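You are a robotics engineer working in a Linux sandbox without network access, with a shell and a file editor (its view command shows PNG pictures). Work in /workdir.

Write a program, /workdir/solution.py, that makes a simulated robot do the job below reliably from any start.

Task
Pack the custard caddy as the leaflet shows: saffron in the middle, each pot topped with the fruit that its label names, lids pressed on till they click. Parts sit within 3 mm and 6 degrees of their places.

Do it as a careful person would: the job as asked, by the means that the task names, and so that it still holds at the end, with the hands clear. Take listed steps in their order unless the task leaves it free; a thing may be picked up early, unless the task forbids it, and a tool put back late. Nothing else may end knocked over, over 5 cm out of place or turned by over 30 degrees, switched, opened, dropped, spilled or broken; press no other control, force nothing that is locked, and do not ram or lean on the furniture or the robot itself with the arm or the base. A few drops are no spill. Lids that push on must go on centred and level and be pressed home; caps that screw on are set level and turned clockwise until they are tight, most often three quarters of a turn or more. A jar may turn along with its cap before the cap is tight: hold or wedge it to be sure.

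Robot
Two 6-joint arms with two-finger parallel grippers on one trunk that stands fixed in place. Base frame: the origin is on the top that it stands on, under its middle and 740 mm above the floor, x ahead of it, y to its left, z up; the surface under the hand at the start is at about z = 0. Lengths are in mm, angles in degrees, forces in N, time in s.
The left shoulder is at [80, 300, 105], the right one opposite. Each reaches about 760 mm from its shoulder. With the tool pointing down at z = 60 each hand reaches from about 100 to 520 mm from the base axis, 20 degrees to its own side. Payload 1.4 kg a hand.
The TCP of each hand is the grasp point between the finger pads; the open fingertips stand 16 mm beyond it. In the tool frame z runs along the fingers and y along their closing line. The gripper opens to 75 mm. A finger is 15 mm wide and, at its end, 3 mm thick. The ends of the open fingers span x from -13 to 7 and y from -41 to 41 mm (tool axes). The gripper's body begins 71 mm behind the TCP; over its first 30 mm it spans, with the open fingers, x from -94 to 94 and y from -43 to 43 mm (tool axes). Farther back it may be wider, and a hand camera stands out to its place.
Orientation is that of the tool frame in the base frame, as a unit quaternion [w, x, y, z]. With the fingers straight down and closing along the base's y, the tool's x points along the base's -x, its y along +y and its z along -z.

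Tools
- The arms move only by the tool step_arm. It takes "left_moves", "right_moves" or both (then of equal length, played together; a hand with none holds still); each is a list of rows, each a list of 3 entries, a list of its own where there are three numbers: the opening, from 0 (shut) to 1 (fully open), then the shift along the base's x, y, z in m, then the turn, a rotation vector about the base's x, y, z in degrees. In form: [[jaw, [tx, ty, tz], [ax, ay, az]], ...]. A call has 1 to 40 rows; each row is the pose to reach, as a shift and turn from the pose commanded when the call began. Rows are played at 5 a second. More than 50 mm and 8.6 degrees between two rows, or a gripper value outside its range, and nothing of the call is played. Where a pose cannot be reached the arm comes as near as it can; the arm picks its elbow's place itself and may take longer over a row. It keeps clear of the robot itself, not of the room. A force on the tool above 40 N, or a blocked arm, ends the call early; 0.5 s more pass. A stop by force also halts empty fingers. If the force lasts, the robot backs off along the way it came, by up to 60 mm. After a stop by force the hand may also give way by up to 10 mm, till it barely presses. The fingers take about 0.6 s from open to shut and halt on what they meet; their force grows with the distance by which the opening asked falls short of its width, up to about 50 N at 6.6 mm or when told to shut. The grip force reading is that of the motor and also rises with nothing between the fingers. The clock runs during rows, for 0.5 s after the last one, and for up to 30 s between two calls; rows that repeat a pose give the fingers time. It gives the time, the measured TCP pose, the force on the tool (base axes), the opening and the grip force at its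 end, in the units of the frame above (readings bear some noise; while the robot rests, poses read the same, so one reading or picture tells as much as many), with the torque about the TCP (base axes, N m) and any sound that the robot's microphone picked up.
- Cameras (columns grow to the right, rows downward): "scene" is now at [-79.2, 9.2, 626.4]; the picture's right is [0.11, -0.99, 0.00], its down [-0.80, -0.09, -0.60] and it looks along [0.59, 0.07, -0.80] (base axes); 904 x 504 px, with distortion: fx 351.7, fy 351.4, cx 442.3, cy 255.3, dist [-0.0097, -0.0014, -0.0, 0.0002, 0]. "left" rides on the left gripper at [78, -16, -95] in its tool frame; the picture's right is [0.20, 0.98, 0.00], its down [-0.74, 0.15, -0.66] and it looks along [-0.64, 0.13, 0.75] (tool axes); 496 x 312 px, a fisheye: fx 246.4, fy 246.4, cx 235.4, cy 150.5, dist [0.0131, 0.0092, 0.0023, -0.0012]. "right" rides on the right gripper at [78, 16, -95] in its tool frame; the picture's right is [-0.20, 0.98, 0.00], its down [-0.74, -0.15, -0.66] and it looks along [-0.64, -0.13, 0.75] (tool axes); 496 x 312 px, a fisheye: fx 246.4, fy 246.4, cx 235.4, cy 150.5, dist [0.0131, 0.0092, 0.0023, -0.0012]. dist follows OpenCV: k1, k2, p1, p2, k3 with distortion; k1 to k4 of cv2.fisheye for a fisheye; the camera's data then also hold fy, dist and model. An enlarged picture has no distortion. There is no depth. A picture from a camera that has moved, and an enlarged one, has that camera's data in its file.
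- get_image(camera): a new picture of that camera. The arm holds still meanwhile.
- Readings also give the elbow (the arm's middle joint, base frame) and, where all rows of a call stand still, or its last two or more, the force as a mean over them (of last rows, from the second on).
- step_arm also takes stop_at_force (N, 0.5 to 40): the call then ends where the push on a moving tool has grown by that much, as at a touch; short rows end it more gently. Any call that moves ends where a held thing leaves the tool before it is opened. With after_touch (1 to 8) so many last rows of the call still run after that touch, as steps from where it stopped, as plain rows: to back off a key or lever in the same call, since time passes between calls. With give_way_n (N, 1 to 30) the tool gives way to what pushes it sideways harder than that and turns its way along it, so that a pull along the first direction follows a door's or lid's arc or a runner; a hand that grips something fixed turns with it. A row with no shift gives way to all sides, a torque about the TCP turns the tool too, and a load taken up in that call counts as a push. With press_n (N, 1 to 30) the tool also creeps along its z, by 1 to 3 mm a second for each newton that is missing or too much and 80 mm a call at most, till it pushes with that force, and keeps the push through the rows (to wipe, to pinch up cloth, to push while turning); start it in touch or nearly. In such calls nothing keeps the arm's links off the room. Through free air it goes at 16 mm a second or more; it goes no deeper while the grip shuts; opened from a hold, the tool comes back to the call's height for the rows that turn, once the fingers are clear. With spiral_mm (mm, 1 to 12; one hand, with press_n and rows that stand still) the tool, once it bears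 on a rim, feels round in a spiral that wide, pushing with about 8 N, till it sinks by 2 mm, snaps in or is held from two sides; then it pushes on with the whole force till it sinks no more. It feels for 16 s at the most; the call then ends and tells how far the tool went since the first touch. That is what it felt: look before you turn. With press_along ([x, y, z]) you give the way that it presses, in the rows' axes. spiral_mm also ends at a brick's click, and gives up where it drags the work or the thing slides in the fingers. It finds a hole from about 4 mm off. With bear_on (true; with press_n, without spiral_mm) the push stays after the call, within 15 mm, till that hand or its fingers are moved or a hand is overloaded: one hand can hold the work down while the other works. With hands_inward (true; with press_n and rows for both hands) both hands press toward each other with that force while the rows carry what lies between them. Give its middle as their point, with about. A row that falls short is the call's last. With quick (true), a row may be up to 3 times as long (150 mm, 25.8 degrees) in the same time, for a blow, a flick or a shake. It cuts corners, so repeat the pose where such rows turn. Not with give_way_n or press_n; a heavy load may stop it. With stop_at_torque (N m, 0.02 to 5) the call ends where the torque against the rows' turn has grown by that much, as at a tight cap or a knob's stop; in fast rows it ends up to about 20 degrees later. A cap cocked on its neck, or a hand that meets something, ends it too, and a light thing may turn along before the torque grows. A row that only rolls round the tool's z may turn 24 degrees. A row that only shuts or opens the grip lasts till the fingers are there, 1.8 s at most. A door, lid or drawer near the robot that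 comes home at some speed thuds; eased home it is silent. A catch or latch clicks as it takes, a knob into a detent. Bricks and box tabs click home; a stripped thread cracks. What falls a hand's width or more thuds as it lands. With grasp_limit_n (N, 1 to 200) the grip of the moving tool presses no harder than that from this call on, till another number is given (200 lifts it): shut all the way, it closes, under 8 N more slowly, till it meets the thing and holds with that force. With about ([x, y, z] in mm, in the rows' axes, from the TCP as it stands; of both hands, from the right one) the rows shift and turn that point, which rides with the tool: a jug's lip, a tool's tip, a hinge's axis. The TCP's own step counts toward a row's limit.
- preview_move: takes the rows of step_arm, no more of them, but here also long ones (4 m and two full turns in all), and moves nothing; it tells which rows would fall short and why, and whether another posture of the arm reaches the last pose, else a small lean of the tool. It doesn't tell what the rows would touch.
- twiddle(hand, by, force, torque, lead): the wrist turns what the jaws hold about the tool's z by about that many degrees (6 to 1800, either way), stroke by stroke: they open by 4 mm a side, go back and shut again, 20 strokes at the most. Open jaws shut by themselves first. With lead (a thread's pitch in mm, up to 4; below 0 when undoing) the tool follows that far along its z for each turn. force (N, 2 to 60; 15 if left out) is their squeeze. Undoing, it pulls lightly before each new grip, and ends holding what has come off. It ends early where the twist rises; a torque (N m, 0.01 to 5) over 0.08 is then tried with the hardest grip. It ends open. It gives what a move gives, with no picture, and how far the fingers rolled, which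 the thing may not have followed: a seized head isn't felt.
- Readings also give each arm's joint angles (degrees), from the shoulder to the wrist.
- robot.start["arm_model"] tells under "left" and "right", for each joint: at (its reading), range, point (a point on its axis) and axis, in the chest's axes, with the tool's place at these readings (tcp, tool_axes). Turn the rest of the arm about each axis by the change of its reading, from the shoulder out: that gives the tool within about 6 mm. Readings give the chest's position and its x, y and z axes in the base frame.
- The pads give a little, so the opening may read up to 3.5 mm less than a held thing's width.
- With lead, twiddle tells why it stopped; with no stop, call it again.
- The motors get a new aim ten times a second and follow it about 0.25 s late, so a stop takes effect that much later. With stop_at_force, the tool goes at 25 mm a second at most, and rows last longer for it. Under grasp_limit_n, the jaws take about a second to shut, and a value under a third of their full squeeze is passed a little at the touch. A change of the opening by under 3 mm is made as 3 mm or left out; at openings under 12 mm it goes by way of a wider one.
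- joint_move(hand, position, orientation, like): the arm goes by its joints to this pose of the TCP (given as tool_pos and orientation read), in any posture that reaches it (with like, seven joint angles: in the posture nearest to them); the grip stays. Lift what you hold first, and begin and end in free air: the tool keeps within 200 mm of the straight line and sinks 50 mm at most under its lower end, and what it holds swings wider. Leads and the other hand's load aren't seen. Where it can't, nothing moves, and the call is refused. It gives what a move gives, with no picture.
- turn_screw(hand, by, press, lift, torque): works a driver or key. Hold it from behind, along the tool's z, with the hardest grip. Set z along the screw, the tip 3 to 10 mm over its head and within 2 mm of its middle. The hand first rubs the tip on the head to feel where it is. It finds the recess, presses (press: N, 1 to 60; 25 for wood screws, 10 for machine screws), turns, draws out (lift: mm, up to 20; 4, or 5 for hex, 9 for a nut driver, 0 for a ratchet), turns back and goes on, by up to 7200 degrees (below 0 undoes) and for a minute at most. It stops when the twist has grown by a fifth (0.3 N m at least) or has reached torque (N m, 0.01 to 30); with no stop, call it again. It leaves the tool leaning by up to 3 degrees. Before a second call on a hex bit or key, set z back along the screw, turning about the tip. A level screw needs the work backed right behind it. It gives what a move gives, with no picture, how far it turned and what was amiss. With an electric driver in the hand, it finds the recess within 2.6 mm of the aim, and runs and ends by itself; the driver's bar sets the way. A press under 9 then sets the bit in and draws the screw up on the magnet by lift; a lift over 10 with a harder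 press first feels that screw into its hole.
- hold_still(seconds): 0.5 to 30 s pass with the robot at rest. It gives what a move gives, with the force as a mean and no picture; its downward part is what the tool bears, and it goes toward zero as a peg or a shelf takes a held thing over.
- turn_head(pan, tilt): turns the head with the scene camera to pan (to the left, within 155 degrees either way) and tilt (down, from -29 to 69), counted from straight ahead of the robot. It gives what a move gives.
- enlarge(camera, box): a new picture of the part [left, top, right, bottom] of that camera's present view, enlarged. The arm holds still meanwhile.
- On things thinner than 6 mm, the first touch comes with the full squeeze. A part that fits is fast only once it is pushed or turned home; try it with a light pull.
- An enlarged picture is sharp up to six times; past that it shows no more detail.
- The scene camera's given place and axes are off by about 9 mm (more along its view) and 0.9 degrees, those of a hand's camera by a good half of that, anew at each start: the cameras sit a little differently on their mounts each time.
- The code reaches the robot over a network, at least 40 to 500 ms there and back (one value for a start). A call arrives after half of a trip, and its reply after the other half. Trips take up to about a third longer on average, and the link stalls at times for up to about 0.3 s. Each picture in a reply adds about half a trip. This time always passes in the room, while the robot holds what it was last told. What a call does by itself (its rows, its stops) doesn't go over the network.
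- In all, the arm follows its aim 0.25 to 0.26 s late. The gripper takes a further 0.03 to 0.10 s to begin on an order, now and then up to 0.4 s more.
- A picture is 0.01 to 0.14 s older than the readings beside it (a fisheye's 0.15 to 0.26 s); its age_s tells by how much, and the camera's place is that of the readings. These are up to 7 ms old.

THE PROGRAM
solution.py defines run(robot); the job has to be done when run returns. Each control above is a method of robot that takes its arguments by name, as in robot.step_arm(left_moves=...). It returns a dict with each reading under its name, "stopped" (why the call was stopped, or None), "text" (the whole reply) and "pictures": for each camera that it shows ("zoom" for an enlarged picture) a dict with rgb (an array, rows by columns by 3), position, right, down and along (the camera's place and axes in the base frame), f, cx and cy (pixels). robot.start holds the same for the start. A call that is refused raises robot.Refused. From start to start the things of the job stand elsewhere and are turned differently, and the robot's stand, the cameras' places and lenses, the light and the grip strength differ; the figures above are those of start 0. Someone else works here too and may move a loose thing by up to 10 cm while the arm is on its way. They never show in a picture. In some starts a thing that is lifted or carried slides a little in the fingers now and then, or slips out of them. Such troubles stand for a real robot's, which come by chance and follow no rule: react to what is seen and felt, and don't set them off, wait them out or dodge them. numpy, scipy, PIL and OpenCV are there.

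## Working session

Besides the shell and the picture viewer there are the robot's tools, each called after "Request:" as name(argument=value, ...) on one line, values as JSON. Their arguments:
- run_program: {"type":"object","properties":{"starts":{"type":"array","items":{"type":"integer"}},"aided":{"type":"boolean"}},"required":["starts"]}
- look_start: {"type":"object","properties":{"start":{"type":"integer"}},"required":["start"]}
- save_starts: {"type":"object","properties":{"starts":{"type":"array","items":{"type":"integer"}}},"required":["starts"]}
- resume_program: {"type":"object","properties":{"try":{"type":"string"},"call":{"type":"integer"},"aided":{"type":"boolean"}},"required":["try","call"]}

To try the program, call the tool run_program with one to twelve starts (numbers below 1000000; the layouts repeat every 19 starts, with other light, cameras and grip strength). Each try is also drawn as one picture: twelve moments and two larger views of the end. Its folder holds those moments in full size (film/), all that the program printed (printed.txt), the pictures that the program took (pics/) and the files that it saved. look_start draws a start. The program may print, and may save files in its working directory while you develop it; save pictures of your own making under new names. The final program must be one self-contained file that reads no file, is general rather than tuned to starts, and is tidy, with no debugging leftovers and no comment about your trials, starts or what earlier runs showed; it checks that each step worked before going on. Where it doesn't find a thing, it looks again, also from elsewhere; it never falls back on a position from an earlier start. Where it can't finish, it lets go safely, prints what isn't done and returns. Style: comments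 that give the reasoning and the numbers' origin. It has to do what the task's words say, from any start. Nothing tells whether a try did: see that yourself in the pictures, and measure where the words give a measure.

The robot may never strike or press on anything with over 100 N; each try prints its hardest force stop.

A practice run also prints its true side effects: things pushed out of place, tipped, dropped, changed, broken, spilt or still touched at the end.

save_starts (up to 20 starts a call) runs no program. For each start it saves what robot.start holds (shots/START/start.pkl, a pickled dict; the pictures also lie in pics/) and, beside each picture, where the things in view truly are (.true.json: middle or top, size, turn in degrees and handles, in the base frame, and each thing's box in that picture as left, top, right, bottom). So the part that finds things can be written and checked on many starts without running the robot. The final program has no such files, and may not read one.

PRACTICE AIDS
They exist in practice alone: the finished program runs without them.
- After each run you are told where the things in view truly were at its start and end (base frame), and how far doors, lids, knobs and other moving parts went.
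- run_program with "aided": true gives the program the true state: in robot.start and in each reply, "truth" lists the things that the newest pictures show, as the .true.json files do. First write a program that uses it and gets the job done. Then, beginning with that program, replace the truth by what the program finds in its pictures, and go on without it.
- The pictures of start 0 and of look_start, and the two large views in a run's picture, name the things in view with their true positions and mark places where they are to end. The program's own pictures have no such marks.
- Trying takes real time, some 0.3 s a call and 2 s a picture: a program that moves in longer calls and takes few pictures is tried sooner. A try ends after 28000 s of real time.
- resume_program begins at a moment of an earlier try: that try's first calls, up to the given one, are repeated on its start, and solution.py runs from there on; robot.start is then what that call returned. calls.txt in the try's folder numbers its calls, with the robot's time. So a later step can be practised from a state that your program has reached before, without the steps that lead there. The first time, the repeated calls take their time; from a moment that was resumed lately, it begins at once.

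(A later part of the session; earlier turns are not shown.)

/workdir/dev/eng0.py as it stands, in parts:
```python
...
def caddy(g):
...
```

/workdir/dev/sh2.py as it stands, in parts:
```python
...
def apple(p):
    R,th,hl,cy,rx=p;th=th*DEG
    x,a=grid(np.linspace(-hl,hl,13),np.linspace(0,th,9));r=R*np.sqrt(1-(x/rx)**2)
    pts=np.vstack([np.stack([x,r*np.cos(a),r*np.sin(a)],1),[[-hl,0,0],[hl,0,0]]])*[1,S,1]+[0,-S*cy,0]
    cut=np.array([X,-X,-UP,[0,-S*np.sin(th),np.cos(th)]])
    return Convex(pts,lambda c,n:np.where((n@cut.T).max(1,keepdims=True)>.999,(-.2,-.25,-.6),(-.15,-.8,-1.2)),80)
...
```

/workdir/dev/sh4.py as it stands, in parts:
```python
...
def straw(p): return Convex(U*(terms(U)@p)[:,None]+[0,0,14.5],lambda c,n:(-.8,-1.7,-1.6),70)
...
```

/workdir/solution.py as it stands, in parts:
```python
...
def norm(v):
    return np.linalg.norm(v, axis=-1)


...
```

Request:
run_program(starts=[395,396,397,398,399,400,401,402,403,404,405,406], aided=false)

```text
start 395: the program ran to its end; ended at 835 s after 482 calls; force stops 0; side effects: none; picture: runs/077_start395/film.png
truly, at the start (base frame, mm): custard caddy middle [335.0, -2.0, 15.0], turned -98.0 degrees; saffron tin middle [224.0, 179.0, 20.0], turned 83.0 degrees; custard pot middle [276.0, 440.0, 27.0], turned -172.0 degrees; custard pot middle [318.0, 271.0, 37.0], turned 90.0 degrees; custard pot middle [506.0, 282.0, 32.0], turned -33.0 degrees; custard pot middle [399.0, 268.0, 37.0], turned 116.0 degrees; ripe strawberry middle [210.0, -202.0, 14.0], turned 138.0 degrees; seedless grape middle [451.0, -350.0, 21.0], turned -53.0 degrees; apple piece middle [502.0, -389.0, 15.0], turned -103.0 degrees; banana slice middle [261.0, 272.0, 18.0], turned 102.0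 degrees; dome lid middle [328.0, -249.0, 32.0], turned -87.0 degrees; dome lid middle [383.0, -414.0, 30.0], turned -5.0 degrees; dome lid middle [418.0, -271.0, 32.0], turned 90.0 degrees; dome lid middle [525.0, -293.0, 22.0], turned 17.0 degrees; pot board middle [368.0, 275.0, 5.0], turned -90.0 degrees; lid board middle [368.0, -275.0, 5.0], turned -90.0 degrees
truly, at the end (base frame, mm): custard caddy middle [335.0, -2.0, 15.0], turned -98.0 degrees; saffron tin middle [337.0, -2.0, 31.0], turned 157.0 degrees; custard pot middle [379.0, -59.0, 38.0], turned 74.0 degrees; custard pot middle [280.0, -45.0, 38.0], turned 167.0 degrees; custard pot middle [294.0, 55.0, 38.0], turned -52.0 degrees; custard pot middle [393.0, 40.0, 38.0], turned 127.0 degrees; ripe strawberry middle [294.0, 55.0, 69.0], turned -100.0 degrees; seedless grape middle [280.0, -45.0, 66.0], turned 5.0 degrees; apple piece middle [394.0, 40.0, 66.0], turned -98.0 degrees; banana slice middle [379.0, -59.0, 63.0], turned 104.0 degrees; dome lid middle [379.0, -59.0, 79.0], turned -109.0 degrees; dome lid middle [393.0, 40.0, 79.0], turned 117.0 degrees; dome lid middle [294.0, 55.0, 79.0], turned 102.0 degrees; dome lid middle [280.0, -45.0, 79.0], turned 83.0 degrees; pot board middle [368.0, 275.0, 5.0], turned -90.0 degrees; lid board middle [368.0, -275.0, 5.0], turned -90.0 degrees
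The caddy is packed.

start 396: the program ran to its end; ended at 815 s after 481 calls; force stops 0; side effects: none; picture: runs/077_start396/film.png
truly, at the start (base frame, mm): custard caddy middle [314.0, -109.0, 15.0], turned 177.0 degrees; saffron tin middle [454.0, 66.0, 30.0], turned -88.0 degrees; custard pot middle [414.0, 321.0, 27.0], turned 153.0 degrees; custard pot middle [320.0, 148.0, 37.0], turned 92.0 degrees; custard pot middle [512.0, 186.0, 32.0], turned 150.0 degrees; custard pot middle [417.0, 199.0, 37.0], turned 166.0 degrees; ripe strawberry middle [288.0, -285.0, 24.0], turned 90.0 degrees; seedless grape middle [218.0, -378.0, 11.0], turned -25.0 degrees; apple piece middle [235.0, -320.0, 16.0], turned -92.0 degrees; banana slice middle [235.0, 258.0, 14.0], turned 75.0 degrees; dome lid middle [318.0, -371.0, 32.0], turned 90.0 degrees; dome lid middle [354.0, -551.0, 22.0], turned -101.0 degrees; dome lid middle [418.0, -371.0, 32.0], turned 90.0 degrees; dome lid middle [354.0, -444.0, 32.0], turned -179.0 degrees; lid board middle [368.0, -375.0, 5.0], turned -90.0 degrees; pot board middle [370.0, 154.0, 5.0], turned -88.0 degrees
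truly, at the end (base frame, mm): custard caddy middle [314.0, -109.0, 15.0], turned 177.0 degrees; saffron tin middle [313.0, -112.0, 31.0], turned -146.0 degrees; custard pot middle [367.0, -65.0, 38.0], turned 150.0 degrees; custard pot middle [361.0, -164.0, 38.0], turned 84.0 degrees; custard pot middle [267.0, -59.0, 38.0], turned 108.0 degrees; custard pot middle [260.0, -159.0, 38.0], turned 87.0 degrees; ripe strawberry middle [367.0, -65.0, 69.0], turned -179.0 degrees; seedless grape middle [267.0, -59.0, 66.0], turned -159.0 degrees; apple piece middle [361.0, -163.0, 66.0], turned 176.0 degrees; banana slice middle [262.0, -159.0, 63.0], turned -111.0 degrees; dome lid middle [361.0, -164.0, 79.0], turned 177.0 degrees; dome lid middle [260.0, -159.0, 79.0], turned 85.0 degrees; dome lid middle [267.0, -59.0, 79.0], turned 157.0 degrees; dome lid middle [367.0, -65.0, 79.0], turned -123.0 degrees; lid board middle [368.0, -375.0, 5.0], turned -90.0 degrees; pot board middle [370.0, 154.0, 5.0], turned -88.0 degrees
The caddy is packed.

start 397: the program ran to its end; ended at 888 s after 533 calls; force stops 0; side effects: none; picture: runs/077_start397/film.png
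truly, at the start (base frame, mm): custard caddy middle [317.0, 0.0, 15.0], turned -90.0 degrees; saffron tin middle [214.0, 129.0, 25.0], turned 175.0 degrees; custard pot middle [483.0, 284.0, 27.0], turned -61.0 degrees; custard pot middle [268.0, 271.0, 37.0], turned 90.0 degrees; custard pot middle [355.0, 416.0, 34.0], turned 64.0 degrees; custard pot middle [361.0, 320.0, 37.0], turned 13.0 degrees; ripe strawberry middle [164.0, -107.0, 14.0], turned 43.0 degrees; seedless grape middle [221.0, -129.0, 11.0], turned -79.0 degrees; apple piece middle [171.0, -162.0, 11.0], turned 165.0 degrees; banana slice middle [265.0, 400.0, 18.0], turned -91.0 degrees; dome lid middle [268.0, -271.0, 32.0], turned 90.0 degrees; dome lid middle [285.0, -399.0, 32.0], turned -61.0 degrees; dome lid middle [368.0, -271.0, 32.0], turned 90.0 degrees; dome lid middle [371.0, -160.0, 32.0], turned -90.0 degrees; pot board middle [318.0, 275.0, 5.0], turned -90.0 degrees; lid board middle [318.0, -275.0, 5.0], turned -90.0 degrees
truly, at the end (base frame, mm): custard caddy middle [317.0, 0.0, 15.0], turned -90.0 degrees; saffron tin middle [319.0, 1.0, 31.0], turned -106.0 degrees; custard pot middle [269.0, 50.0, 38.0], turned -128.0 degrees; custard pot middle [270.0, -49.0, 38.0], turned -30.0 degrees; custard pot middle [370.0, 51.0, 38.0], turned -65.0 degrees; custard pot middle [369.0, -50.0, 38.0], turned -52.0 degrees; ripe strawberry middle [270.0, 49.0, 69.0], turned -92.0 degrees; seedless grape middle [269.0, -50.0, 66.0], turned -115.0 degrees; apple piece middle [372.0, 50.0, 66.0], turned -90.0 degrees; banana slice middle [371.0, -49.0, 63.0], turned -151.0 degrees; dome lid middle [270.0, -49.0, 80.0], turned 100.0 degrees; dome lid middle [370.0, 51.0, 79.0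], turned 19.0 degrees; dome lid middle [269.0, 50.0, 79.0], turned 106.0 degrees; dome lid middle [369.0, -50.0, 79.0], turned -110.0 degrees; pot board middle [318.0, 275.0, 5.0], turned -90.0 degrees; lid board middle [318.0, -275.0, 5.0], turned -90.0 degrees
The caddy is packed.

start 398: the program ran to its end; ended at 980 s after 598 calls; force stops 0; side effects: none; picture: runs/077_start398/film.png
truly, at the start (base frame, mm): custard caddy middle [349.0, 67.0, 15.0], turned 180.0 degrees; saffron tin middle [398.0, 233.0, 30.0], turned -90.0 degrees; custard pot middle [384.0, 471.0, 33.0], turned 86.0 degrees; custard pot middle [258.0, 311.0, 37.0], turned 45.0 degrees; custard pot middle [268.0, 501.0, 27.0], turned 80.0 degrees; custard pot middle [368.0, 321.0, 37.0], turned 90.0 degrees; ripe strawberry middle [147.0, -161.0, 14.0], turned -19.0 degrees; seedless grape middle [207.0, -81.0, 21.0], turned 168.0 degrees; apple piece middle [201.0, -140.0, 21.0], turned 101.0 degrees; dome lid middle [264.0, -221.0, 32.0], turned -8.0 degrees; dome lid middle [234.0, -308.0, 32.0], turned -55.0 degrees; dome lid middle [366.0, -201.0, 32.0], turned 89.0 degrees; dome lid middle [350.0, -102.0, 32.0], turned -131.0 degrees; pot board middle [318.0, 325.0, 5.0], turned -90.0 degrees; lemon wedge middle [318.0, 233.0, 20.0], turned 175.0 degrees; lid board middle [315.0, -204.0, 5.0], turned -91.0 degrees
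truly, at the end (base frame, mm): custard caddy middle [349.0, 67.0, 15.0], turned 180.0 degrees; saffron tin middle [350.0, 64.0, 31.0], turned -160.0 degrees; custard pot middle [299.0, 114.0, 38.0], turned -16.0 degrees; custard pot middle [399.0, 115.0, 38.0], turned -166.0 degrees; custard pot middle [399.0, 14.0, 38.0], turned -152.0 degrees; custard pot middle [299.0, 15.0, 38.0], turned 24.0 degrees; ripe strawberry middle [400.0, 115.0, 69.0], turned -176.0 degrees; seedless grape middle [299.0, 115.0, 66.0], turned -176.0 degrees; apple piece middle [399.0, 13.0, 66.0], turned 180.0 degrees; banana slice middle [299.0, 14.0, 63.0], turned 145.0 degrees; dome lid middle [399.0, 14.0, 79.0], turned -29.0 degrees; dome lid middle [299.0, 15.0, 79.0], turned -46.0 degrees; dome lid middle [299.0, 114.0, 79.0], turned 163.0 degrees; dome lid middle [399.0, 115.0, 80.0], turned -127.0 degrees; pot board middle [318.0, 325.0, 5.0], turned -90.0 degrees; lemon wedge middle [318.0, 232.0, 20.0], turned 175.0 degrees
The caddy is packed.

start 399: the program ran to its end; ended at 797 s after 465 calls; force stops 0; side effects: none; picture: runs/077_start399/film.png
truly, at the start (base frame, mm): custard caddy middle [363.0, 12.0, 15.0], turned -98.0 degrees; saffron tin middle [507.0, 365.0, 24.0], turned 95.0 degrees; custard pot middle [252.0, 399.0, 37.0], turned -126.0 degrees; custard pot middle [318.0, 271.0, 37.0], turned 90.0 degrees; custard pot middle [428.0, 454.0, 27.0], turned 8.0 degrees; custard pot middle [418.0, 271.0, 37.0], turned 90.0 degrees; ripe strawberry middle [203.0, -130.0, 14.0], turned 112.0 degrees; seedless grape middle [500.0, -259.0, 11.0], turned -29.0 degrees; apple piece middle [344.0, -179.0, 21.0], turned 54.0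 degrees; banana slice middle [239.0, 218.0, 14.0], turned 165.0 degrees; dome lid middle [345.0, -267.0, 32.0], turned -3.0 degrees; dome lid middle [298.0, -455.0, 22.0], turned 41.0 degrees; dome lid middle [418.0, -261.0, 32.0], turned 89.0 degrees; dome lid middle [420.0, -441.0, 22.0], turned 89.0 degrees; pot board middle [368.0, 275.0, 5.0], turned -90.0 degrees; lid board middle [368.0, -264.0, 5.0], turned -91.0 degrees
truly, at the end (base frame, mm): custard caddy middle [363.0, 12.0, 15.0], turned -98.0 degrees; saffron tin middle [365.0, 11.0, 31.0], turned 54.0 degrees; custard pot middle [308.0, -30.0, 38.0], turned 1.0 degrees; custard pot middle [421.0, 55.0, 38.0], turned -8.0 degrees; custard pot middle [322.0, 69.0, 38.0], turned -85.0 degrees; custard pot middle [407.0, -44.0, 38.0], turned 92.0 degrees; ripe strawberry middle [324.0, 68.0, 69.0], turned -101.0 degrees; seedless grape middle [308.0, -31.0, 66.0], turned 34.0 degrees; apple piece middle [423.0, 55.0, 66.0], turned -98.0 degrees; banana slice middle [407.0, -45.0, 63.0], turned -8.0 degrees; dome lid middle [323.0, 69.0, 80.0], turned 4.0 degrees; dome lid middle [407.0, -44.0, 79.0], turned 33.0 degrees; dome lid middle [421.0, 55.0, 79.0], turned 136.0 degrees; dome lid middle [308.0, -30.0, 79.0], turned 105.0 degrees; pot board middle [368.0, 275.0, 5.0], turned -90.0 degrees; lid board middle [368.0, -264.0, 5.0], turned -91.0 degrees
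The caddy is packed.

start 400: the program ran to its end; ended at 805 s after 476 calls; force stops 0; side effects: none; picture: runs/077_start400/film.png
truly, at the start (base frame, mm): custard caddy middle [317.0, -100.0, 15.0], turned -90.0 degrees; saffron tin middle [234.0, 286.0, 30.0], turned -171.0 degrees; custard pot middle [177.0, 111.0, 32.0], turned 10.0 degrees; custard pot middle [289.0, 169.0, 37.0], turned 169.0 degrees; custard pot middle [160.0, 211.0, 27.0], turned 101.0 degrees; custard pot middle [368.0, 171.0, 37.0], turned 90.0 degrees; ripe strawberry middle [147.0, -181.0, 14.0], turned 153.0 degrees; seedless grape middle [161.0, -249.0, 11.0], turned 36.0 degrees; apple piece middle [238.0, -302.0, 21.0], turned -143.0 degrees; banana slice middle [235.0, 34.0, 13.0], turned 9.0 degrees; dome lid middle [262.0, -424.0, 32.0], turned 98.0 degrees; dome lid middle [297.0, -576.0, 27.0], turned 19.0 degrees; dome lid middle [373.0, -417.0, 32.0], turned 87.0 degrees; dome lid middle [390.0, -500.0, 32.0], turned -113.0 degrees; pot board middle [318.0, 175.0, 5.0], turned -90.0 degrees; lid board middle [323.0, -419.0, 5.0], turned -93.0 degrees
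truly, at the end (base frame, mm): custard caddy middle [318.0, -100.0, 15.0], turned -90.0 degrees; saffron tin middle [319.0, -100.0, 31.0], turned 99.0 degrees; custard pot middle [370.0, -150.0, 38.0], turned 155.0 degrees; custard pot middle [369.0, -50.0, 38.0], turned -175.0 degrees; custard pot middle [270.0, -50.0, 38.0], turned -69.0 degrees; custard pot middle [269.0, -150.0, 38.0], turned 11.0 degrees; ripe strawberry middle [269.0, -50.0, 69.0], turned -91.0 degrees; seedless grape middle [271.0, -150.0, 66.0], turned -157.0 degrees; apple piece middle [370.0, -50.0, 66.0], turned -90.0 degrees; banana slice middle [369.0, -148.0, 63.0], turned -159.0 degrees; dome lid middle [270.0, -50.0, 79.0], turned 134.0 degrees; dome lid middle [369.0, -50.0, 79.0], turned 150.0 degrees; dome lid middle [370.0, -150.0, 79.0], turned 63.0 degrees; dome lid middle [269.0, -150.0, 79.0], turned -107.0 degrees; lid board middle [323.0, -419.0, 5.0], turned -93.0 degrees; pot board middle [318.0, 175.0, 5.0], turned -90.0 degrees
The caddy is packed.

start 401: the program ran to its end; ended at 960 s after 531 calls; force stops 0; side effects: none; picture: runs/077_start401/film.png
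truly, at the start (base frame, mm): custard caddy middle [335.0, -17.0, 15.0], turned -89.0 degrees; saffron tin middle [232.0, 136.0, 24.0], turned 38.0 degrees; custard pot middle [339.0, 425.0, 32.0], turned 64.0 degrees; custard pot middle [318.0, 271.0, 37.0], turned 90.0 degrees; custard pot middle [254.0, 436.0, 27.0], turned 91.0 degrees; custard pot middle [400.0, 321.0, 37.0], turned -125.0 degrees; ripe strawberry middle [194.0, -152.0, 14.0], turned -59.0 degrees; seedless grape middle [212.0, -403.0, 11.0], turned -156.0 degrees; apple piece middle [464.0, -339.0, 21.0], turned -144.0 degrees; banana slice middle [229.0, 224.0, 8.0], turned -175.0 degrees; dome lid middle [318.0, -271.0, 32.0], turned 90.0 degrees; dome lid middle [225.0, -254.0, 27.0], turned -10.0 degrees; dome lid middle [395.0, -299.0, 32.0], turned -176.0 degrees; dome lid middle [322.0, -445.0, 22.0], turned 74.0 degrees; pot board middle [368.0, 275.0, 5.0], turned -90.0 degrees; lid board middle [368.0, -275.0, 5.0], turned -90.0 degrees
truly, at the end (base frame, mm): custard caddy middle [335.0, -17.0, 15.0], turned -89.0 degrees; saffron tin middle [337.0, -17.0, 31.0], turned -149.0 degrees; custard pot middle [286.0, 33.0, 38.0], turned -60.0 degrees; custard pot middle [288.0, -67.0, 38.0], turned 76.0 degrees; custard pot middle [387.0, 34.0, 38.0], turned 82.0 degrees; custard pot middle [387.0, -66.0, 38.0], turned 176.0 degrees; ripe strawberry middle [287.0, 33.0, 69.0], turned -92.0 degrees; seedless grape middle [289.0, -68.0, 66.0], turned 9.0 degrees; apple piece middle [388.0, 33.0, 66.0], turned -89.0 degrees; banana slice middle [389.0, -66.0, 63.0], turned 100.0 degrees; dome lid middle [387.0, -66.0, 79.0], turned -89.0 degrees; dome lid middle [286.0, 33.0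, 79.0], turned 156.0 degrees; dome lid middle [387.0, 34.0, 79.0], turned 154.0 degrees; dome lid middle [288.0, -67.0, 79.0], turned -161.0 degrees; lid board middle [368.0, -275.0, 5.0], turned -90.0 degrees; pot board middle [368.0, 275.0, 5.0], turned -90.0 degrees
Starting afresh: the tin isn't where it was.
The caddy is packed.

start 402: the program ran to its end; ended at 735 s after 456 calls; force stops 0; side effects: none; picture: runs/077_start402/film.png
truly, at the start (base frame, mm): custard caddy middle [363.0, 14.0, 15.0], turned -91.0 degrees; saffron tin middle [390.0, 449.0, 20.0], turned 40.0 degrees; custard pot middle [433.0, 356.0, 37.0], turned -167.0 degrees; custard pot middle [324.0, 273.0, 37.0], turned 91.0 degrees; custard pot middle [222.0, 379.0, 31.0], turned 118.0 degrees; custard pot middle [424.0, 274.0, 37.0], turned 91.0 degrees; ripe strawberry middle [225.0, -103.0, 14.0], turned 10.0 degrees; seedless grape middle [342.0, -161.0, 21.0], turned 149.0 degrees; apple piece middle [254.0, -193.0, 21.0], turned -147.0 degrees; banana slice middle [476.0, 206.0, 18.0], turned 97.0 degrees; dome lid middle [312.0, -320.0, 32.0], turned -16.0 degrees; dome lid middle [314.0, -423.0, 29.0], turned -79.0 degrees; dome lid middle [409.0, -331.0, 32.0], turned 77.0 degrees; dome lid middle [498.0, -275.0, 27.0], turned 10.0 degrees; lid board middle [355.0, -283.0, 5.0], turned -90.0 degrees; pot board middle [374.0, 277.0, 5.0], turned -89.0 degrees
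truly, at the end (base frame, mm): custard caddy middle [363.0, 14.0, 15.0], turned -91.0 degrees; saffron tin middle [366.0, 13.0, 31.0], turned -60.0 degrees; custard pot middle [314.0, -36.0, 38.0], turned 158.0 degrees; custard pot middle [415.0, -37.0, 38.0], turned 101.0 degrees; custard pot middle [315.0, 64.0, 38.0], turned 81.0 degrees; custard pot middle [415.0, 63.0, 38.0], turned 100.0 degrees; ripe strawberry middle [315.0, 64.0, 69.0], turned -90.0 degrees; seedless grape middle [316.0, -35.0, 66.0], turned -37.0 degrees; apple piece middle [416.0, 63.0, 66.0], turned -90.0 degrees; banana slice middle [414.0, -37.0, 63.0], turned 147.0 degrees; dome lid middle [415.0, -37.0, 80.0], turned -36.0 degrees; dome lid middle [315.0, 64.0, 79.0], turned 71.0 degrees; dome lid middle [314.0, -36.0, 80.0], turned 77.0 degrees; dome lid middle [415.0, 63.0, 79.0], turned 60.0 degrees; lid board middle [355.0, -283.0, 5.0], turned -90.0 degrees; pot board middle [374.0, 277.0, 5.0], turned -89.0 degrees
The caddy is packed.

start 403: the program ran to its end; ended at 991 s after 513 calls; force stops 0; side effects: none; picture: runs/077_start403/film.png
truly, at the start (base frame, mm): custard caddy middle [362.0, -56.0, 15.0], turned -93.0 degrees; saffron tin middle [372.0, 399.0, 20.0], turned 7.0 degrees; custard pot middle [252.0, 318.0, 37.0], turned 38.0 degrees; custard pot middle [318.0, 221.0, 37.0], turned 90.0 degrees; custard pot middle [447.0, 324.0, 37.0], turned 102.0 degrees; custard pot middle [409.0, 197.0, 37.0], turned -148.0 degrees; ripe strawberry middle [188.0, -218.0, 14.0], turned 104.0 degrees; seedless grape middle [479.0, -416.0, 21.0], turned 100.0 degrees; apple piece middle [445.0, -478.0, 11.0], turned -21.0 degrees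; banana slice middle [468.0, 76.0, 14.0], turned 175.0 degrees; dome lid middle [314.0, -361.0, 32.0], turned 70.0 degrees; dome lid middle [327.0, -477.0, 22.0], turned 154.0 degrees; dome lid middle [423.0, -311.0, 32.0], turned 90.0 degrees; dome lid middle [377.0, -216.0, 32.0], turned 169.0 degrees; lid board middle [373.0, -315.0, 5.0], turned -90.0 degrees; pot board middle [368.0, 225.0, 5.0], turned -90.0 degrees
truly, at the end (base frame, mm): custard caddy middle [362.0, -56.0, 15.0], turned -93.0 degrees; saffron tin middle [365.0, -56.0, 31.0], turned -76.0 degrees; custard pot middle [317.0, -4.0, 38.0], turned -71.0 degrees; custard pot middle [311.0, -103.0, 38.0], turned 77.0 degrees; custard pot middle [417.0, -9.0, 38.0], turned 104.0 degrees; custard pot middle [411.0, -109.0, 38.0], turned -151.0 degrees; ripe strawberry middle [317.0, -4.0, 69.0], turned -92.0 degrees; seedless grape middle [312.0, -103.0, 66.0], turned 100.0 degrees; apple piece middle [417.0, -10.0, 66.0], turned -93.0 degrees; banana slice middle [411.0, -111.0, 63.0], turned -137.0 degrees; dome lid middle [411.0, -109.0, 79.0], turned 132.0 degrees; dome lid middle [311.0, -104.0, 80.0], turned -109.0 degrees; dome lid middle [417.0, -9.0, 79.0], turned 178.0 degrees; dome lid middle [317.0, -4.0, 80.0], turned -154.0 degrees; lid board middle [373.0, -315.0, 5.0], turned -90.0 degrees; pot board middle [368.0, 225.0, 5.0], turned -90.0 degrees
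Starting afresh: the lid isn't where it was.
The caddy is packed.

start 404: the program ran to its end; ended at 871 s after 496 calls; force stops 0; side effects: none; picture: runs/077_start404/film.png
truly, at the start (base frame, mm): custard caddy middle [325.0, -50.0, 15.0], turned 1.0 degrees; saffron tin middle [216.0, 181.0, 20.0], turned -86.0 degrees; custard pot middle [362.0, 351.0, 37.0], turned -8.0 degrees; custard pot middle [318.0, 221.0, 37.0], turned 90.0 degrees; custard pot middle [511.0, 275.0, 32.0], turned 11.0 degrees; custard pot middle [418.0, 221.0, 37.0], turned 90.0 degrees; ripe strawberry middle [283.0, -241.0, 24.0], turned 88.0 degrees; seedless grape middle [463.0, -196.0, 11.0], turned 17.0 degrees; apple piece middle [200.0, -253.0, 11.0], turned 83.0 degrees; banana slice middle [253.0, 296.0, 18.0], turned -17.0 degrees; dome lid middle [322.0, -338.0, 32.0], turned -166.0 degrees; dome lid middle [240.0, -471.0, 27.0], turned -130.0 degrees; dome lid middle [410.0, -331.0, 32.0], turned 88.0 degrees; dome lid middle [453.0, -436.0, 32.0], turned 27.0 degrees; lid board middle [360.0, -334.0, 5.0], turned -92.0 degrees; pot board middle [368.0, 225.0, 5.0], turned -90.0 degrees
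truly, at the end (base frame, mm): custard caddy middle [325.0, -50.0, 15.0], turned 1.0 degrees; saffron tin middle [325.0, -48.0, 31.0], turned -136.0 degrees; custard pot middle [374.0, 3.0, 38.0], turned -3.0 degrees; custard pot middle [275.0, -98.0, 38.0], turned 75.0 degrees; custard pot middle [274.0, 2.0, 38.0], turned -9.0 degrees; custard pot middle [375.0, -97.0, 38.0], turned 85.0 degrees; ripe strawberry middle [276.0, -98.0, 69.0], turned 0.0 degrees; seedless grape middle [374.0, -97.0, 66.0], turned -18.0 degrees; apple piece middle [275.0, 1.0, 66.0], turned 1.0 degrees; banana slice middle [374.0, 5.0, 63.0], turned -31.0 degrees; dome lid middle [375.0, -97.0, 79.0], turned -165.0 degrees; dome lid middle [374.0, 3.0, 79.0], turned 25.0 degrees; dome lid middle [274.0, 1.0, 80.0], turned 109.0 degrees; dome lid middle [275.0, -98.0, 79.0], turned 42.0 degrees; lid board middle [360.0, -334.0, 5.0], turned -92.0 degrees; pot board middle [368.0, 225.0, 5.0], turned -90.0 degrees
Starting afresh: something is in the fingers' way at the grape.
The caddy is packed.

start 405: the program ran to its end; ended at 1207 s after 635 calls; force stops 0; side effects: none; picture: runs/077_start405/film.png
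truly, at the start (base frame, mm): custard caddy middle [364.0, 85.0, 15.0], turned -84.0 degrees; saffron tin middle [454.0, -62.0, 30.0], turned -4.0 degrees; custard pot middle [289.0, 553.0, 27.0], turned 175.0 degrees; custard pot middle [318.0, 387.0, 37.0], turned -10.0 degrees; custard pot middle [394.0, 554.0, 27.0], turned 20.0 degrees; custard pot middle [422.0, 413.0, 37.0], turned -113.0 degrees; ripe strawberry middle [199.0, -100.0, 14.0], turned -5.0 degrees; seedless grape middle [373.0, 226.0, 11.0], turned -179.0 degrees; apple piece middle [498.0, -217.0, 18.0], turned 18.0 degrees; banana slice middle [231.0, 454.0, 14.0], turned -94.0 degrees; dome lid middle [337.0, -214.0, 32.0], turned -105.0 degrees; dome lid middle [351.0, -362.0, 22.0], turned 58.0 degrees; dome lid middle [418.0, -171.0, 32.0], turned 90.0 degrees; dome lid middle [491.0, -310.0, 27.0], turned -68.0 degrees; lemon wedge middle [368.0, 283.0, 20.0], turned 175.0 degrees; pot board middle [368.0, 375.0, 5.0], turned -90.0 degrees
truly, at the end (base frame, mm): custard caddy middle [364.0, 85.0, 15.0], turned -84.0 degrees; saffron tin middle [366.0, 86.0, 31.0], turned 68.0 degrees; custard pot middle [411.0, 140.0, 38.0], turned 170.0 degrees; custard pot middle [421.0, 40.0, 38.0], turned -60.0 degrees; custard pot middle [312.0, 131.0, 38.0], turned -5.0 degrees; custard pot middle [322.0, 32.0, 38.0], turned -143.0 degrees; ripe strawberry middle [312.0, 130.0, 69.0], turned -82.0 degrees; seedless grape middle [323.0, 31.0, 66.0], turned 56.0 degrees; apple piece middle [413.0, 141.0, 66.0], turned -84.0 degrees; banana slice middle [420.0, 39.0, 63.0], turned 5.0 degrees; dome lid middle [321.0, 32.0, 80.0], turned -100.0 degrees; dome lid middle [312.0, 131.0, 79.0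], turned 67.0 degrees; dome lid middle [421.0, 40.0, 79.0], turned 71.0 degrees; dome lid middle [411.0, 140.0, 79.0], turned 27.0 degrees; pot board middle [368.0, 375.0, 5.0], turned -90.0 degrees; lemon wedge middle [368.0, 283.0, 20.0], turned 175.0 degrees
Starting afresh: the tin isn't where it was.
Starting afresh: something is in the fingers' way at the banana.
The caddy is packed.

start 406: the program ran to its end; ended at 780 s after 446 calls; force stops 0; side effects: none; picture: runs/077_start406/film.png
truly, at the start (base frame, mm): custard caddy middle [317.0, 50.0, 15.0], turned -90.0 degrees; saffron tin middle [211.0, 299.0, 30.0], turned 140.0 degrees; custard pot middle [362.0, 453.0, 37.0], turned -159.0 degrees; custard pot middle [280.0, 331.0, 37.0], turned 90.0 degrees; custard pot middle [471.0, 351.0, 32.0], turned -100.0 degrees; custard pot middle [372.0, 362.0, 37.0], turned 7.0 degrees; ripe strawberry middle [140.0, -117.0, 14.0], turned -11.0 degrees; seedless grape middle [279.0, -403.0, 11.0], turned -22.0 degrees; apple piece middle [367.0, -116.0, 21.0], turned -113.0 degrees; banana slice middle [169.0, 134.0, 8.0], turned -58.0 degrees; dome lid middle [267.0, -269.0, 32.0], turned 90.0 degrees; dome lid middle [362.0, -370.0, 27.0], turned 149.0 degrees; dome lid middle [367.0, -211.0, 32.0], turned 87.0 degrees; dome lid middle [467.0, -281.0, 22.0], turned -19.0 degrees; lemon wedge middle [329.0, 242.0, 20.0], turned 175.0 degrees; pot board middle [330.0, 335.0, 5.0], turned -90.0 degrees
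truly, at the end (base frame, mm): custard caddy middle [318.0, 50.0, 15.0], turned -90.0 degrees; saffron tin middle [320.0, 51.0, 31.0], turned 51.0 degrees; custard pot middle [269.0, 0.0, 38.0], turned 80.0 degrees; custard pot middle [369.0, 100.0, 38.0], turned -150.0 degrees; custard pot middle [270.0, 100.0, 38.0], turned -123.0 degrees; custard pot middle [369.0, 0.0, 38.0], turned 8.0 degrees; ripe strawberry middle [269.0, 100.0, 69.0], turned -90.0 degrees; seedless grape middle [269.0, -1.0, 66.0], turned 61.0 degrees; apple piece middle [370.0, 99.0, 66.0], turned -91.0 degrees; banana slice middle [369.0, 0.0, 63.0], turned 17.0 degrees; dome lid middle [369.0, 0.0, 79.0], turned 76.0 degrees; dome lid middle [369.0, 100.0, 79.0], turned -73.0 degrees; dome lid middle [270.0, 100.0, 79.0], turned 108.0 degrees; dome lid middle [269.0, 0.0, 79.0], turned 6.0 degrees; pot board middle [330.0, 335.0, 5.0], turned -90.0 degrees; lemon wedge middle [329.0, 242.0, 20.0], turned 175.0 degrees
The caddy is packed.
```

```bash
cd /workdir; ls runs/077_start395 runs/077_start395/film | head -40; cat dev/score.py; cmp solution.py <(cd /workdir; cat solution.py) && diff -rq src tmp/src_bak17
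```

```text
runs/077_start395:
calls.txt
film
film.png
pics
printed.txt
solution.py

runs/077_start395/film:
00_0s.png
01_41s.png
02_70s.png
03_106s.png
04_137s.png
05_197s.png
06_245s.png
07_356s.png
08_443s.png
09_612s.png
10_716s.png
11_835s.png
# end errors from the last truths of aided runs: score.py RUN
from ap1 import *
import glob
n=int(sys.argv[1]);np.set_printoptions(precision=1,suppress=True,linewidth=200)
for d in sorted(glob.glob('/workdir/runs/%03d_start*'%n),key=lambda d:int(d.split('start')[1])):
    s=int(d.split('start')[1]);r=rec(n,s);last={}
    for name,kw,q in r['log']:
        for x in q.get('truth') or []: last[x['name']]=x
    try: C=true_caddy(r)
    except Exception: print(s,'?');continue
    o=[]
    for nm,w in WELLS.items():
        x=last[NM[nm]];e=place_of(inv(C),x['centre'])[:2]-w;o.append('%s %.1f%s%s'%(nm[:3],norm(e),' t%d'%x['tilt'] if x['tilt']>3 else '',' y%d'%((x['yaw']-yaw_of(C)/DEG+180)%360-180) if nm in('apple','strawberry') else ''))
    print(s,len(r['log']),' | '.join(o))
```

View /workdir/runs/077_start405/film.png

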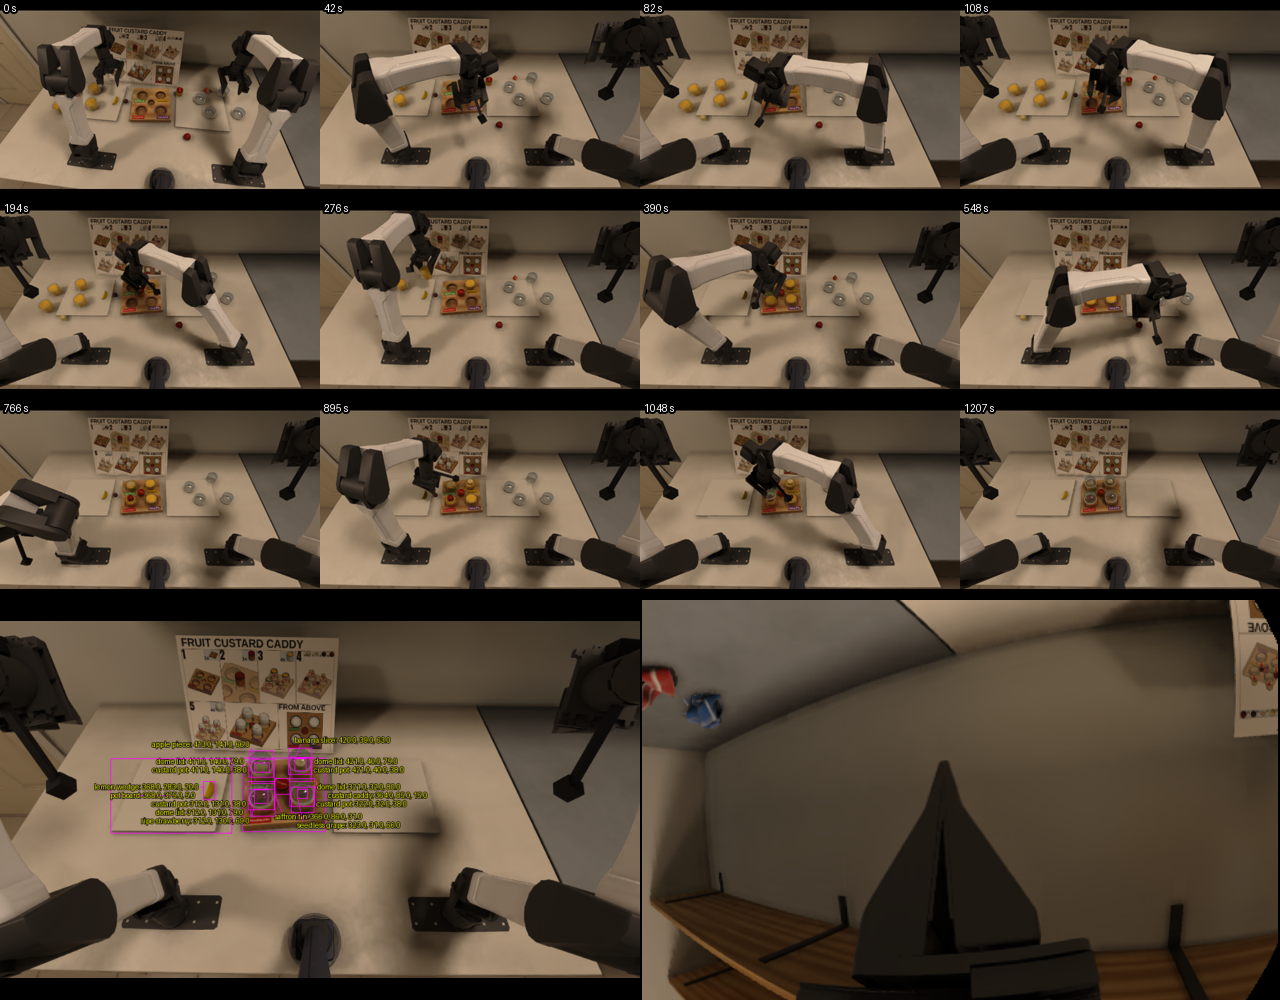

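```bash
cd /workdir && grep -n "^WELLS" -A3 src/*.py; grep -n "def true_caddy" -A12 dev/ap1.py; cat > dev/endm.py <<'EOF'
# end offsets from the reported truths: rows = start, caddy(x,y,yaw), tin, 4 pots, straw(x,y,yaw), grape, apple(x,y,yaw), banana
import numpy as np,sys
W={'apple':(-50,50),'banana':(50,50),'strawberry':(-50,-50),'grape':(50,-50)}
for line in open(sys.argv[1]):
    v=list(map(float,line.split()))
    if not v: continue
    s=int(v[0]);c=np.array(v[1:3]);a=np.radians(v[3]);R=np.array([[np.cos(a),-np.sin(a)],[np.sin(a),np.cos(a)]])
    tin=np.array(v[4:6]);pots=np.array(v[6:14]).reshape(4,2)
    fr={'strawberry':v[14:17],'grape':v[17:19],'apple':v[19:22],'banana':v[22:24]}
    o=c+R@np.array([0,2.0])   # the wells' centre lies 2 mm from the middle of the caddy's outline
    loc=lambda p:R.T@(np.array(p[:2])-o)
    P=np.array([loc(p) for p in pots])
    out=['tin %.1f'%np.linalg.norm(loc(tin)),'pots %.1f'%max(np.linalg.norm(p-50*np.sign(p)) for p in P)]
    for n,p in fr.items():
        k=np.argmin(np.linalg.norm(P-W[n],axis=1))
        out.append('%s well %.1f pot %.1f%s'%(n[:3],np.linalg.norm(loc(p)-W[n]),np.linalg.norm(loc(p)-P[k]),' yaw %d'%((p[2]-v[3]+180)%360-180) if len(p)>2 else ''))
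    print(s,' | '.join(out),'mean pot',P.mean(0).round(1))
EOF
cat > tmp/e077.txt <<'EOF'
395 335 -2 -98  337 -2  379 -59 280 -45 294 55 393 40  294 55 -100  280 -45  394 40 -98  379 -59
396 314 -109 177  313 -112  367 -65 361 -164 267 -59 260 -159  367 -65 -179  267 -59  361 -163 176  262 -159
397 317 0 -90  319 1  269 50 270 -49 370 51 369 -50  270 49 -92  269 -50  372 50 -90  371 -49
398 349 67 180  350 64  299 114 399 115 399 14 299 15  400 115 -176  299 115  399 13 180  299 14
399 363 12 -98  365 11  308 -30 421 55 322 69 407 -44  324 68 -101  308 -31  423 55 -98  407 -45
400 318 -100 -90  319 -100  370 -150 369 -50 270 -50 269 -150  269 -50 -91  271 -150  370 -50 -90  369 -148
401 335 -17 -89  337 -17  286 33 288 -67 387 34 387 -66  287 33 -92  289 -68  388 33 -89  389 -66
402 363 14 -91  366 13  314 -36 415 -37 315 64 415 63  315 64 -90  316 -35  416 63 -90  414 -37
403 362 -56 -93  365 -56  317 -4 311 -103 417 -9 411 -109  317 -4 -92  312 -103  417 -10 -93  411 -111
404 325 -50 1  325 -48  374 3 275 -98 274 2 375 -97  276 -98 0  374 -97  275 1 1  374 5
405 364 85 -84  366 86  411 140 421 40 312 131 322 32  312 130 -82  323 31  413 141 -84  420 39
406 318 50 -90  320 51  269 0 369 100 270 100 369 0  269 100 -90  269 -1  370 99 -91  369 0
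EOF
python3 dev/endm.py tmp/e077.txt; cat runs/077_start*/printed.txt | sort | uniq -c; cmp solution.py runs/077_start395/solution.py && echo same
```

```text
src/40_shapes.py:12:WELLS = {"apple": (-50, 50), "banana": (50, 50), "strawberry": (-50, -50), "grape": (50, -50)}
src/40_shapes.py-13-INKS = {"apple": (-0.38, -0.35, 0.25), "banana": (0.09, 0.0, 0.55),
src/40_shapes.py-14-        "strawberry": (-0.59, 0.5, -0.1), "grape": (-0.65, 0.2, -0.4)}
src/40_shapes.py-15-
4:def true_caddy(r):
5-    "caddy pose from all packed things at the end (averages out the rounding)"
6-    last={}
7-    for name,kw,q in r['log']:
8-        t=q.get('truth') or []
9-        if sum(x['name']=='custard pot' for x in t)==4 and any(x['name']=='custard caddy' for x in t): last=t
10-    c=[x for x in last if x['name']=='custard caddy'][0];T=standing(*c['centre'][:2],0,c['yaw']*DEG)@pose(p=(0,2.5,0))
11-    P=np.array([x['centre'][:2]+[0] for x in last if x['name'] in('custard pot','saffron tin','dome lid','custard caddy')],float)
12-    L=place_of(inv(T),P);W=np.round(L/50)*50;W[[x['name']=='custard caddy' for x in last if x['name'] in('custard pot','saffron tin','dome lid','custard caddy')]]=(0,-2.5,0)
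13-    ok=norm(L-W)<3
14-    s=least_squares(lambda z:(place_of(T@standing(z[0],z[1],0,z[2]),W[ok])-P[ok])[:,:2].ravel(),np.zeros(3)).x
15-    return T@standing(s[0],s[1],0,s[2])
16-if __name__=='__main__':
395 tin 0.3 | pots 0.9 | str well 0.9 pot 0.0 yaw -2 | gra well 0.5 pot 0.0 | app well 0.6 pot 1.0 yaw 0 | ban well 0.6 pot 0.0 mean pot [ 0.  -0.5]
396 tin 1.3 | pots 1.5 | str well 1.4 pot 0.0 yaw 4 | gra well 0.7 pot 0.0 | app well 0.6 pot 1.0 yaw -1 | ban well 0.9 pot 2.0 mean pot [0.1 0.8]
397 tin 1.0 | pots 1.4 | str well 1.4 pot 1.4 yaw -2 | gra well 0.0 pot 1.4 | app well 3.0 pot 2.2 yaw 0 | ban well 2.2 pot 2.2 mean pot [-0.5  0.5]
398 tin 1.4 | pots 1.0 | str well 1.0 pot 1.0 yaw 4 | gra well 0.0 pot 1.0 | app well 2.0 pot 1.0 yaw 0 | ban well 1.0 pot 1.0 mean pot [0.  0.5]
399 tin 0.7 | pots 1.0 | str well 1.6 pot 2.2 yaw -3 | gra well 0.5 pot 1.0 | app well 1.7 pot 2.0 yaw 0 | ban well 0.6 pot 1.0 mean pot [-0.7 -0.6]
400 tin 1.0 | pots 1.0 | str well 1.0 pot 1.0 yaw -1 | gra well 1.0 pot 2.0 | app well 0.0 pot 1.0 yaw 0 | ban well 2.2 pot 2.2 mean pot [ 0.  -0.5]
401 tin 0.0 | pots 0.9 | str well 1.2 pot 1.0 yaw -3 | gra well 1.1 pot 1.4 | app well 2.1 pot 1.4 yaw 0 | ban well 1.1 pot 2.0 mean pot [-0.5  0. ]
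402 tin 1.4 | pots 1.2 | str well 1.2 pot 0.0 yaw 1 | gra well 1.9 pot 2.2 | app well 0.2 pot 1.0 yaw 1 | ban well 0.2 pot 1.0 mean pot [ 0.5 -0.2]
403 tin 1.0 | pots 0.6 | str well 0.5 pot 0.0 yaw 1 | gra well 0.7 pot 1.0 | app well 1.3 pot 1.0 yaw 0 | ban well 2.4 pot 2.0 mean pot [0.1 0. ]
404 tin 0.0 | pots 1.2 | str well 0.9 pot 1.0 yaw -1 | gra well 1.8 pot 1.0 | app well 0.9 pot 1.4 yaw 0 | ban well 2.1 pot 2.0 mean pot [-0.5  0.5]
405 tin 0.8 | pots 1.8 | str well 1.0 pot 1.0 yaw 2 | gra well 1.7 pot 1.4 | app well 2.6 pot 2.2 yaw 0 | ban well 2.0 pot 1.4 mean pot [-0.5  0.6]
406 tin 1.0 | pots 1.0 | str well 1.0 pot 1.0 yaw 0 | gra well 1.4 pot 1.0 | app well 1.0 pot 1.4 yaw -1 | ban well 1.0 pot 0.0 mean pot [ 0.  -0.8]
      1 Starting afresh: something is in the fingers' way at the banana.
      1 Starting afresh: something is in the fingers' way at the grape.
      1 Starting afresh: the lid isn't where it was.
      2 Starting afresh: the tin isn't where it was.
     12 The caddy is packed.
same
```

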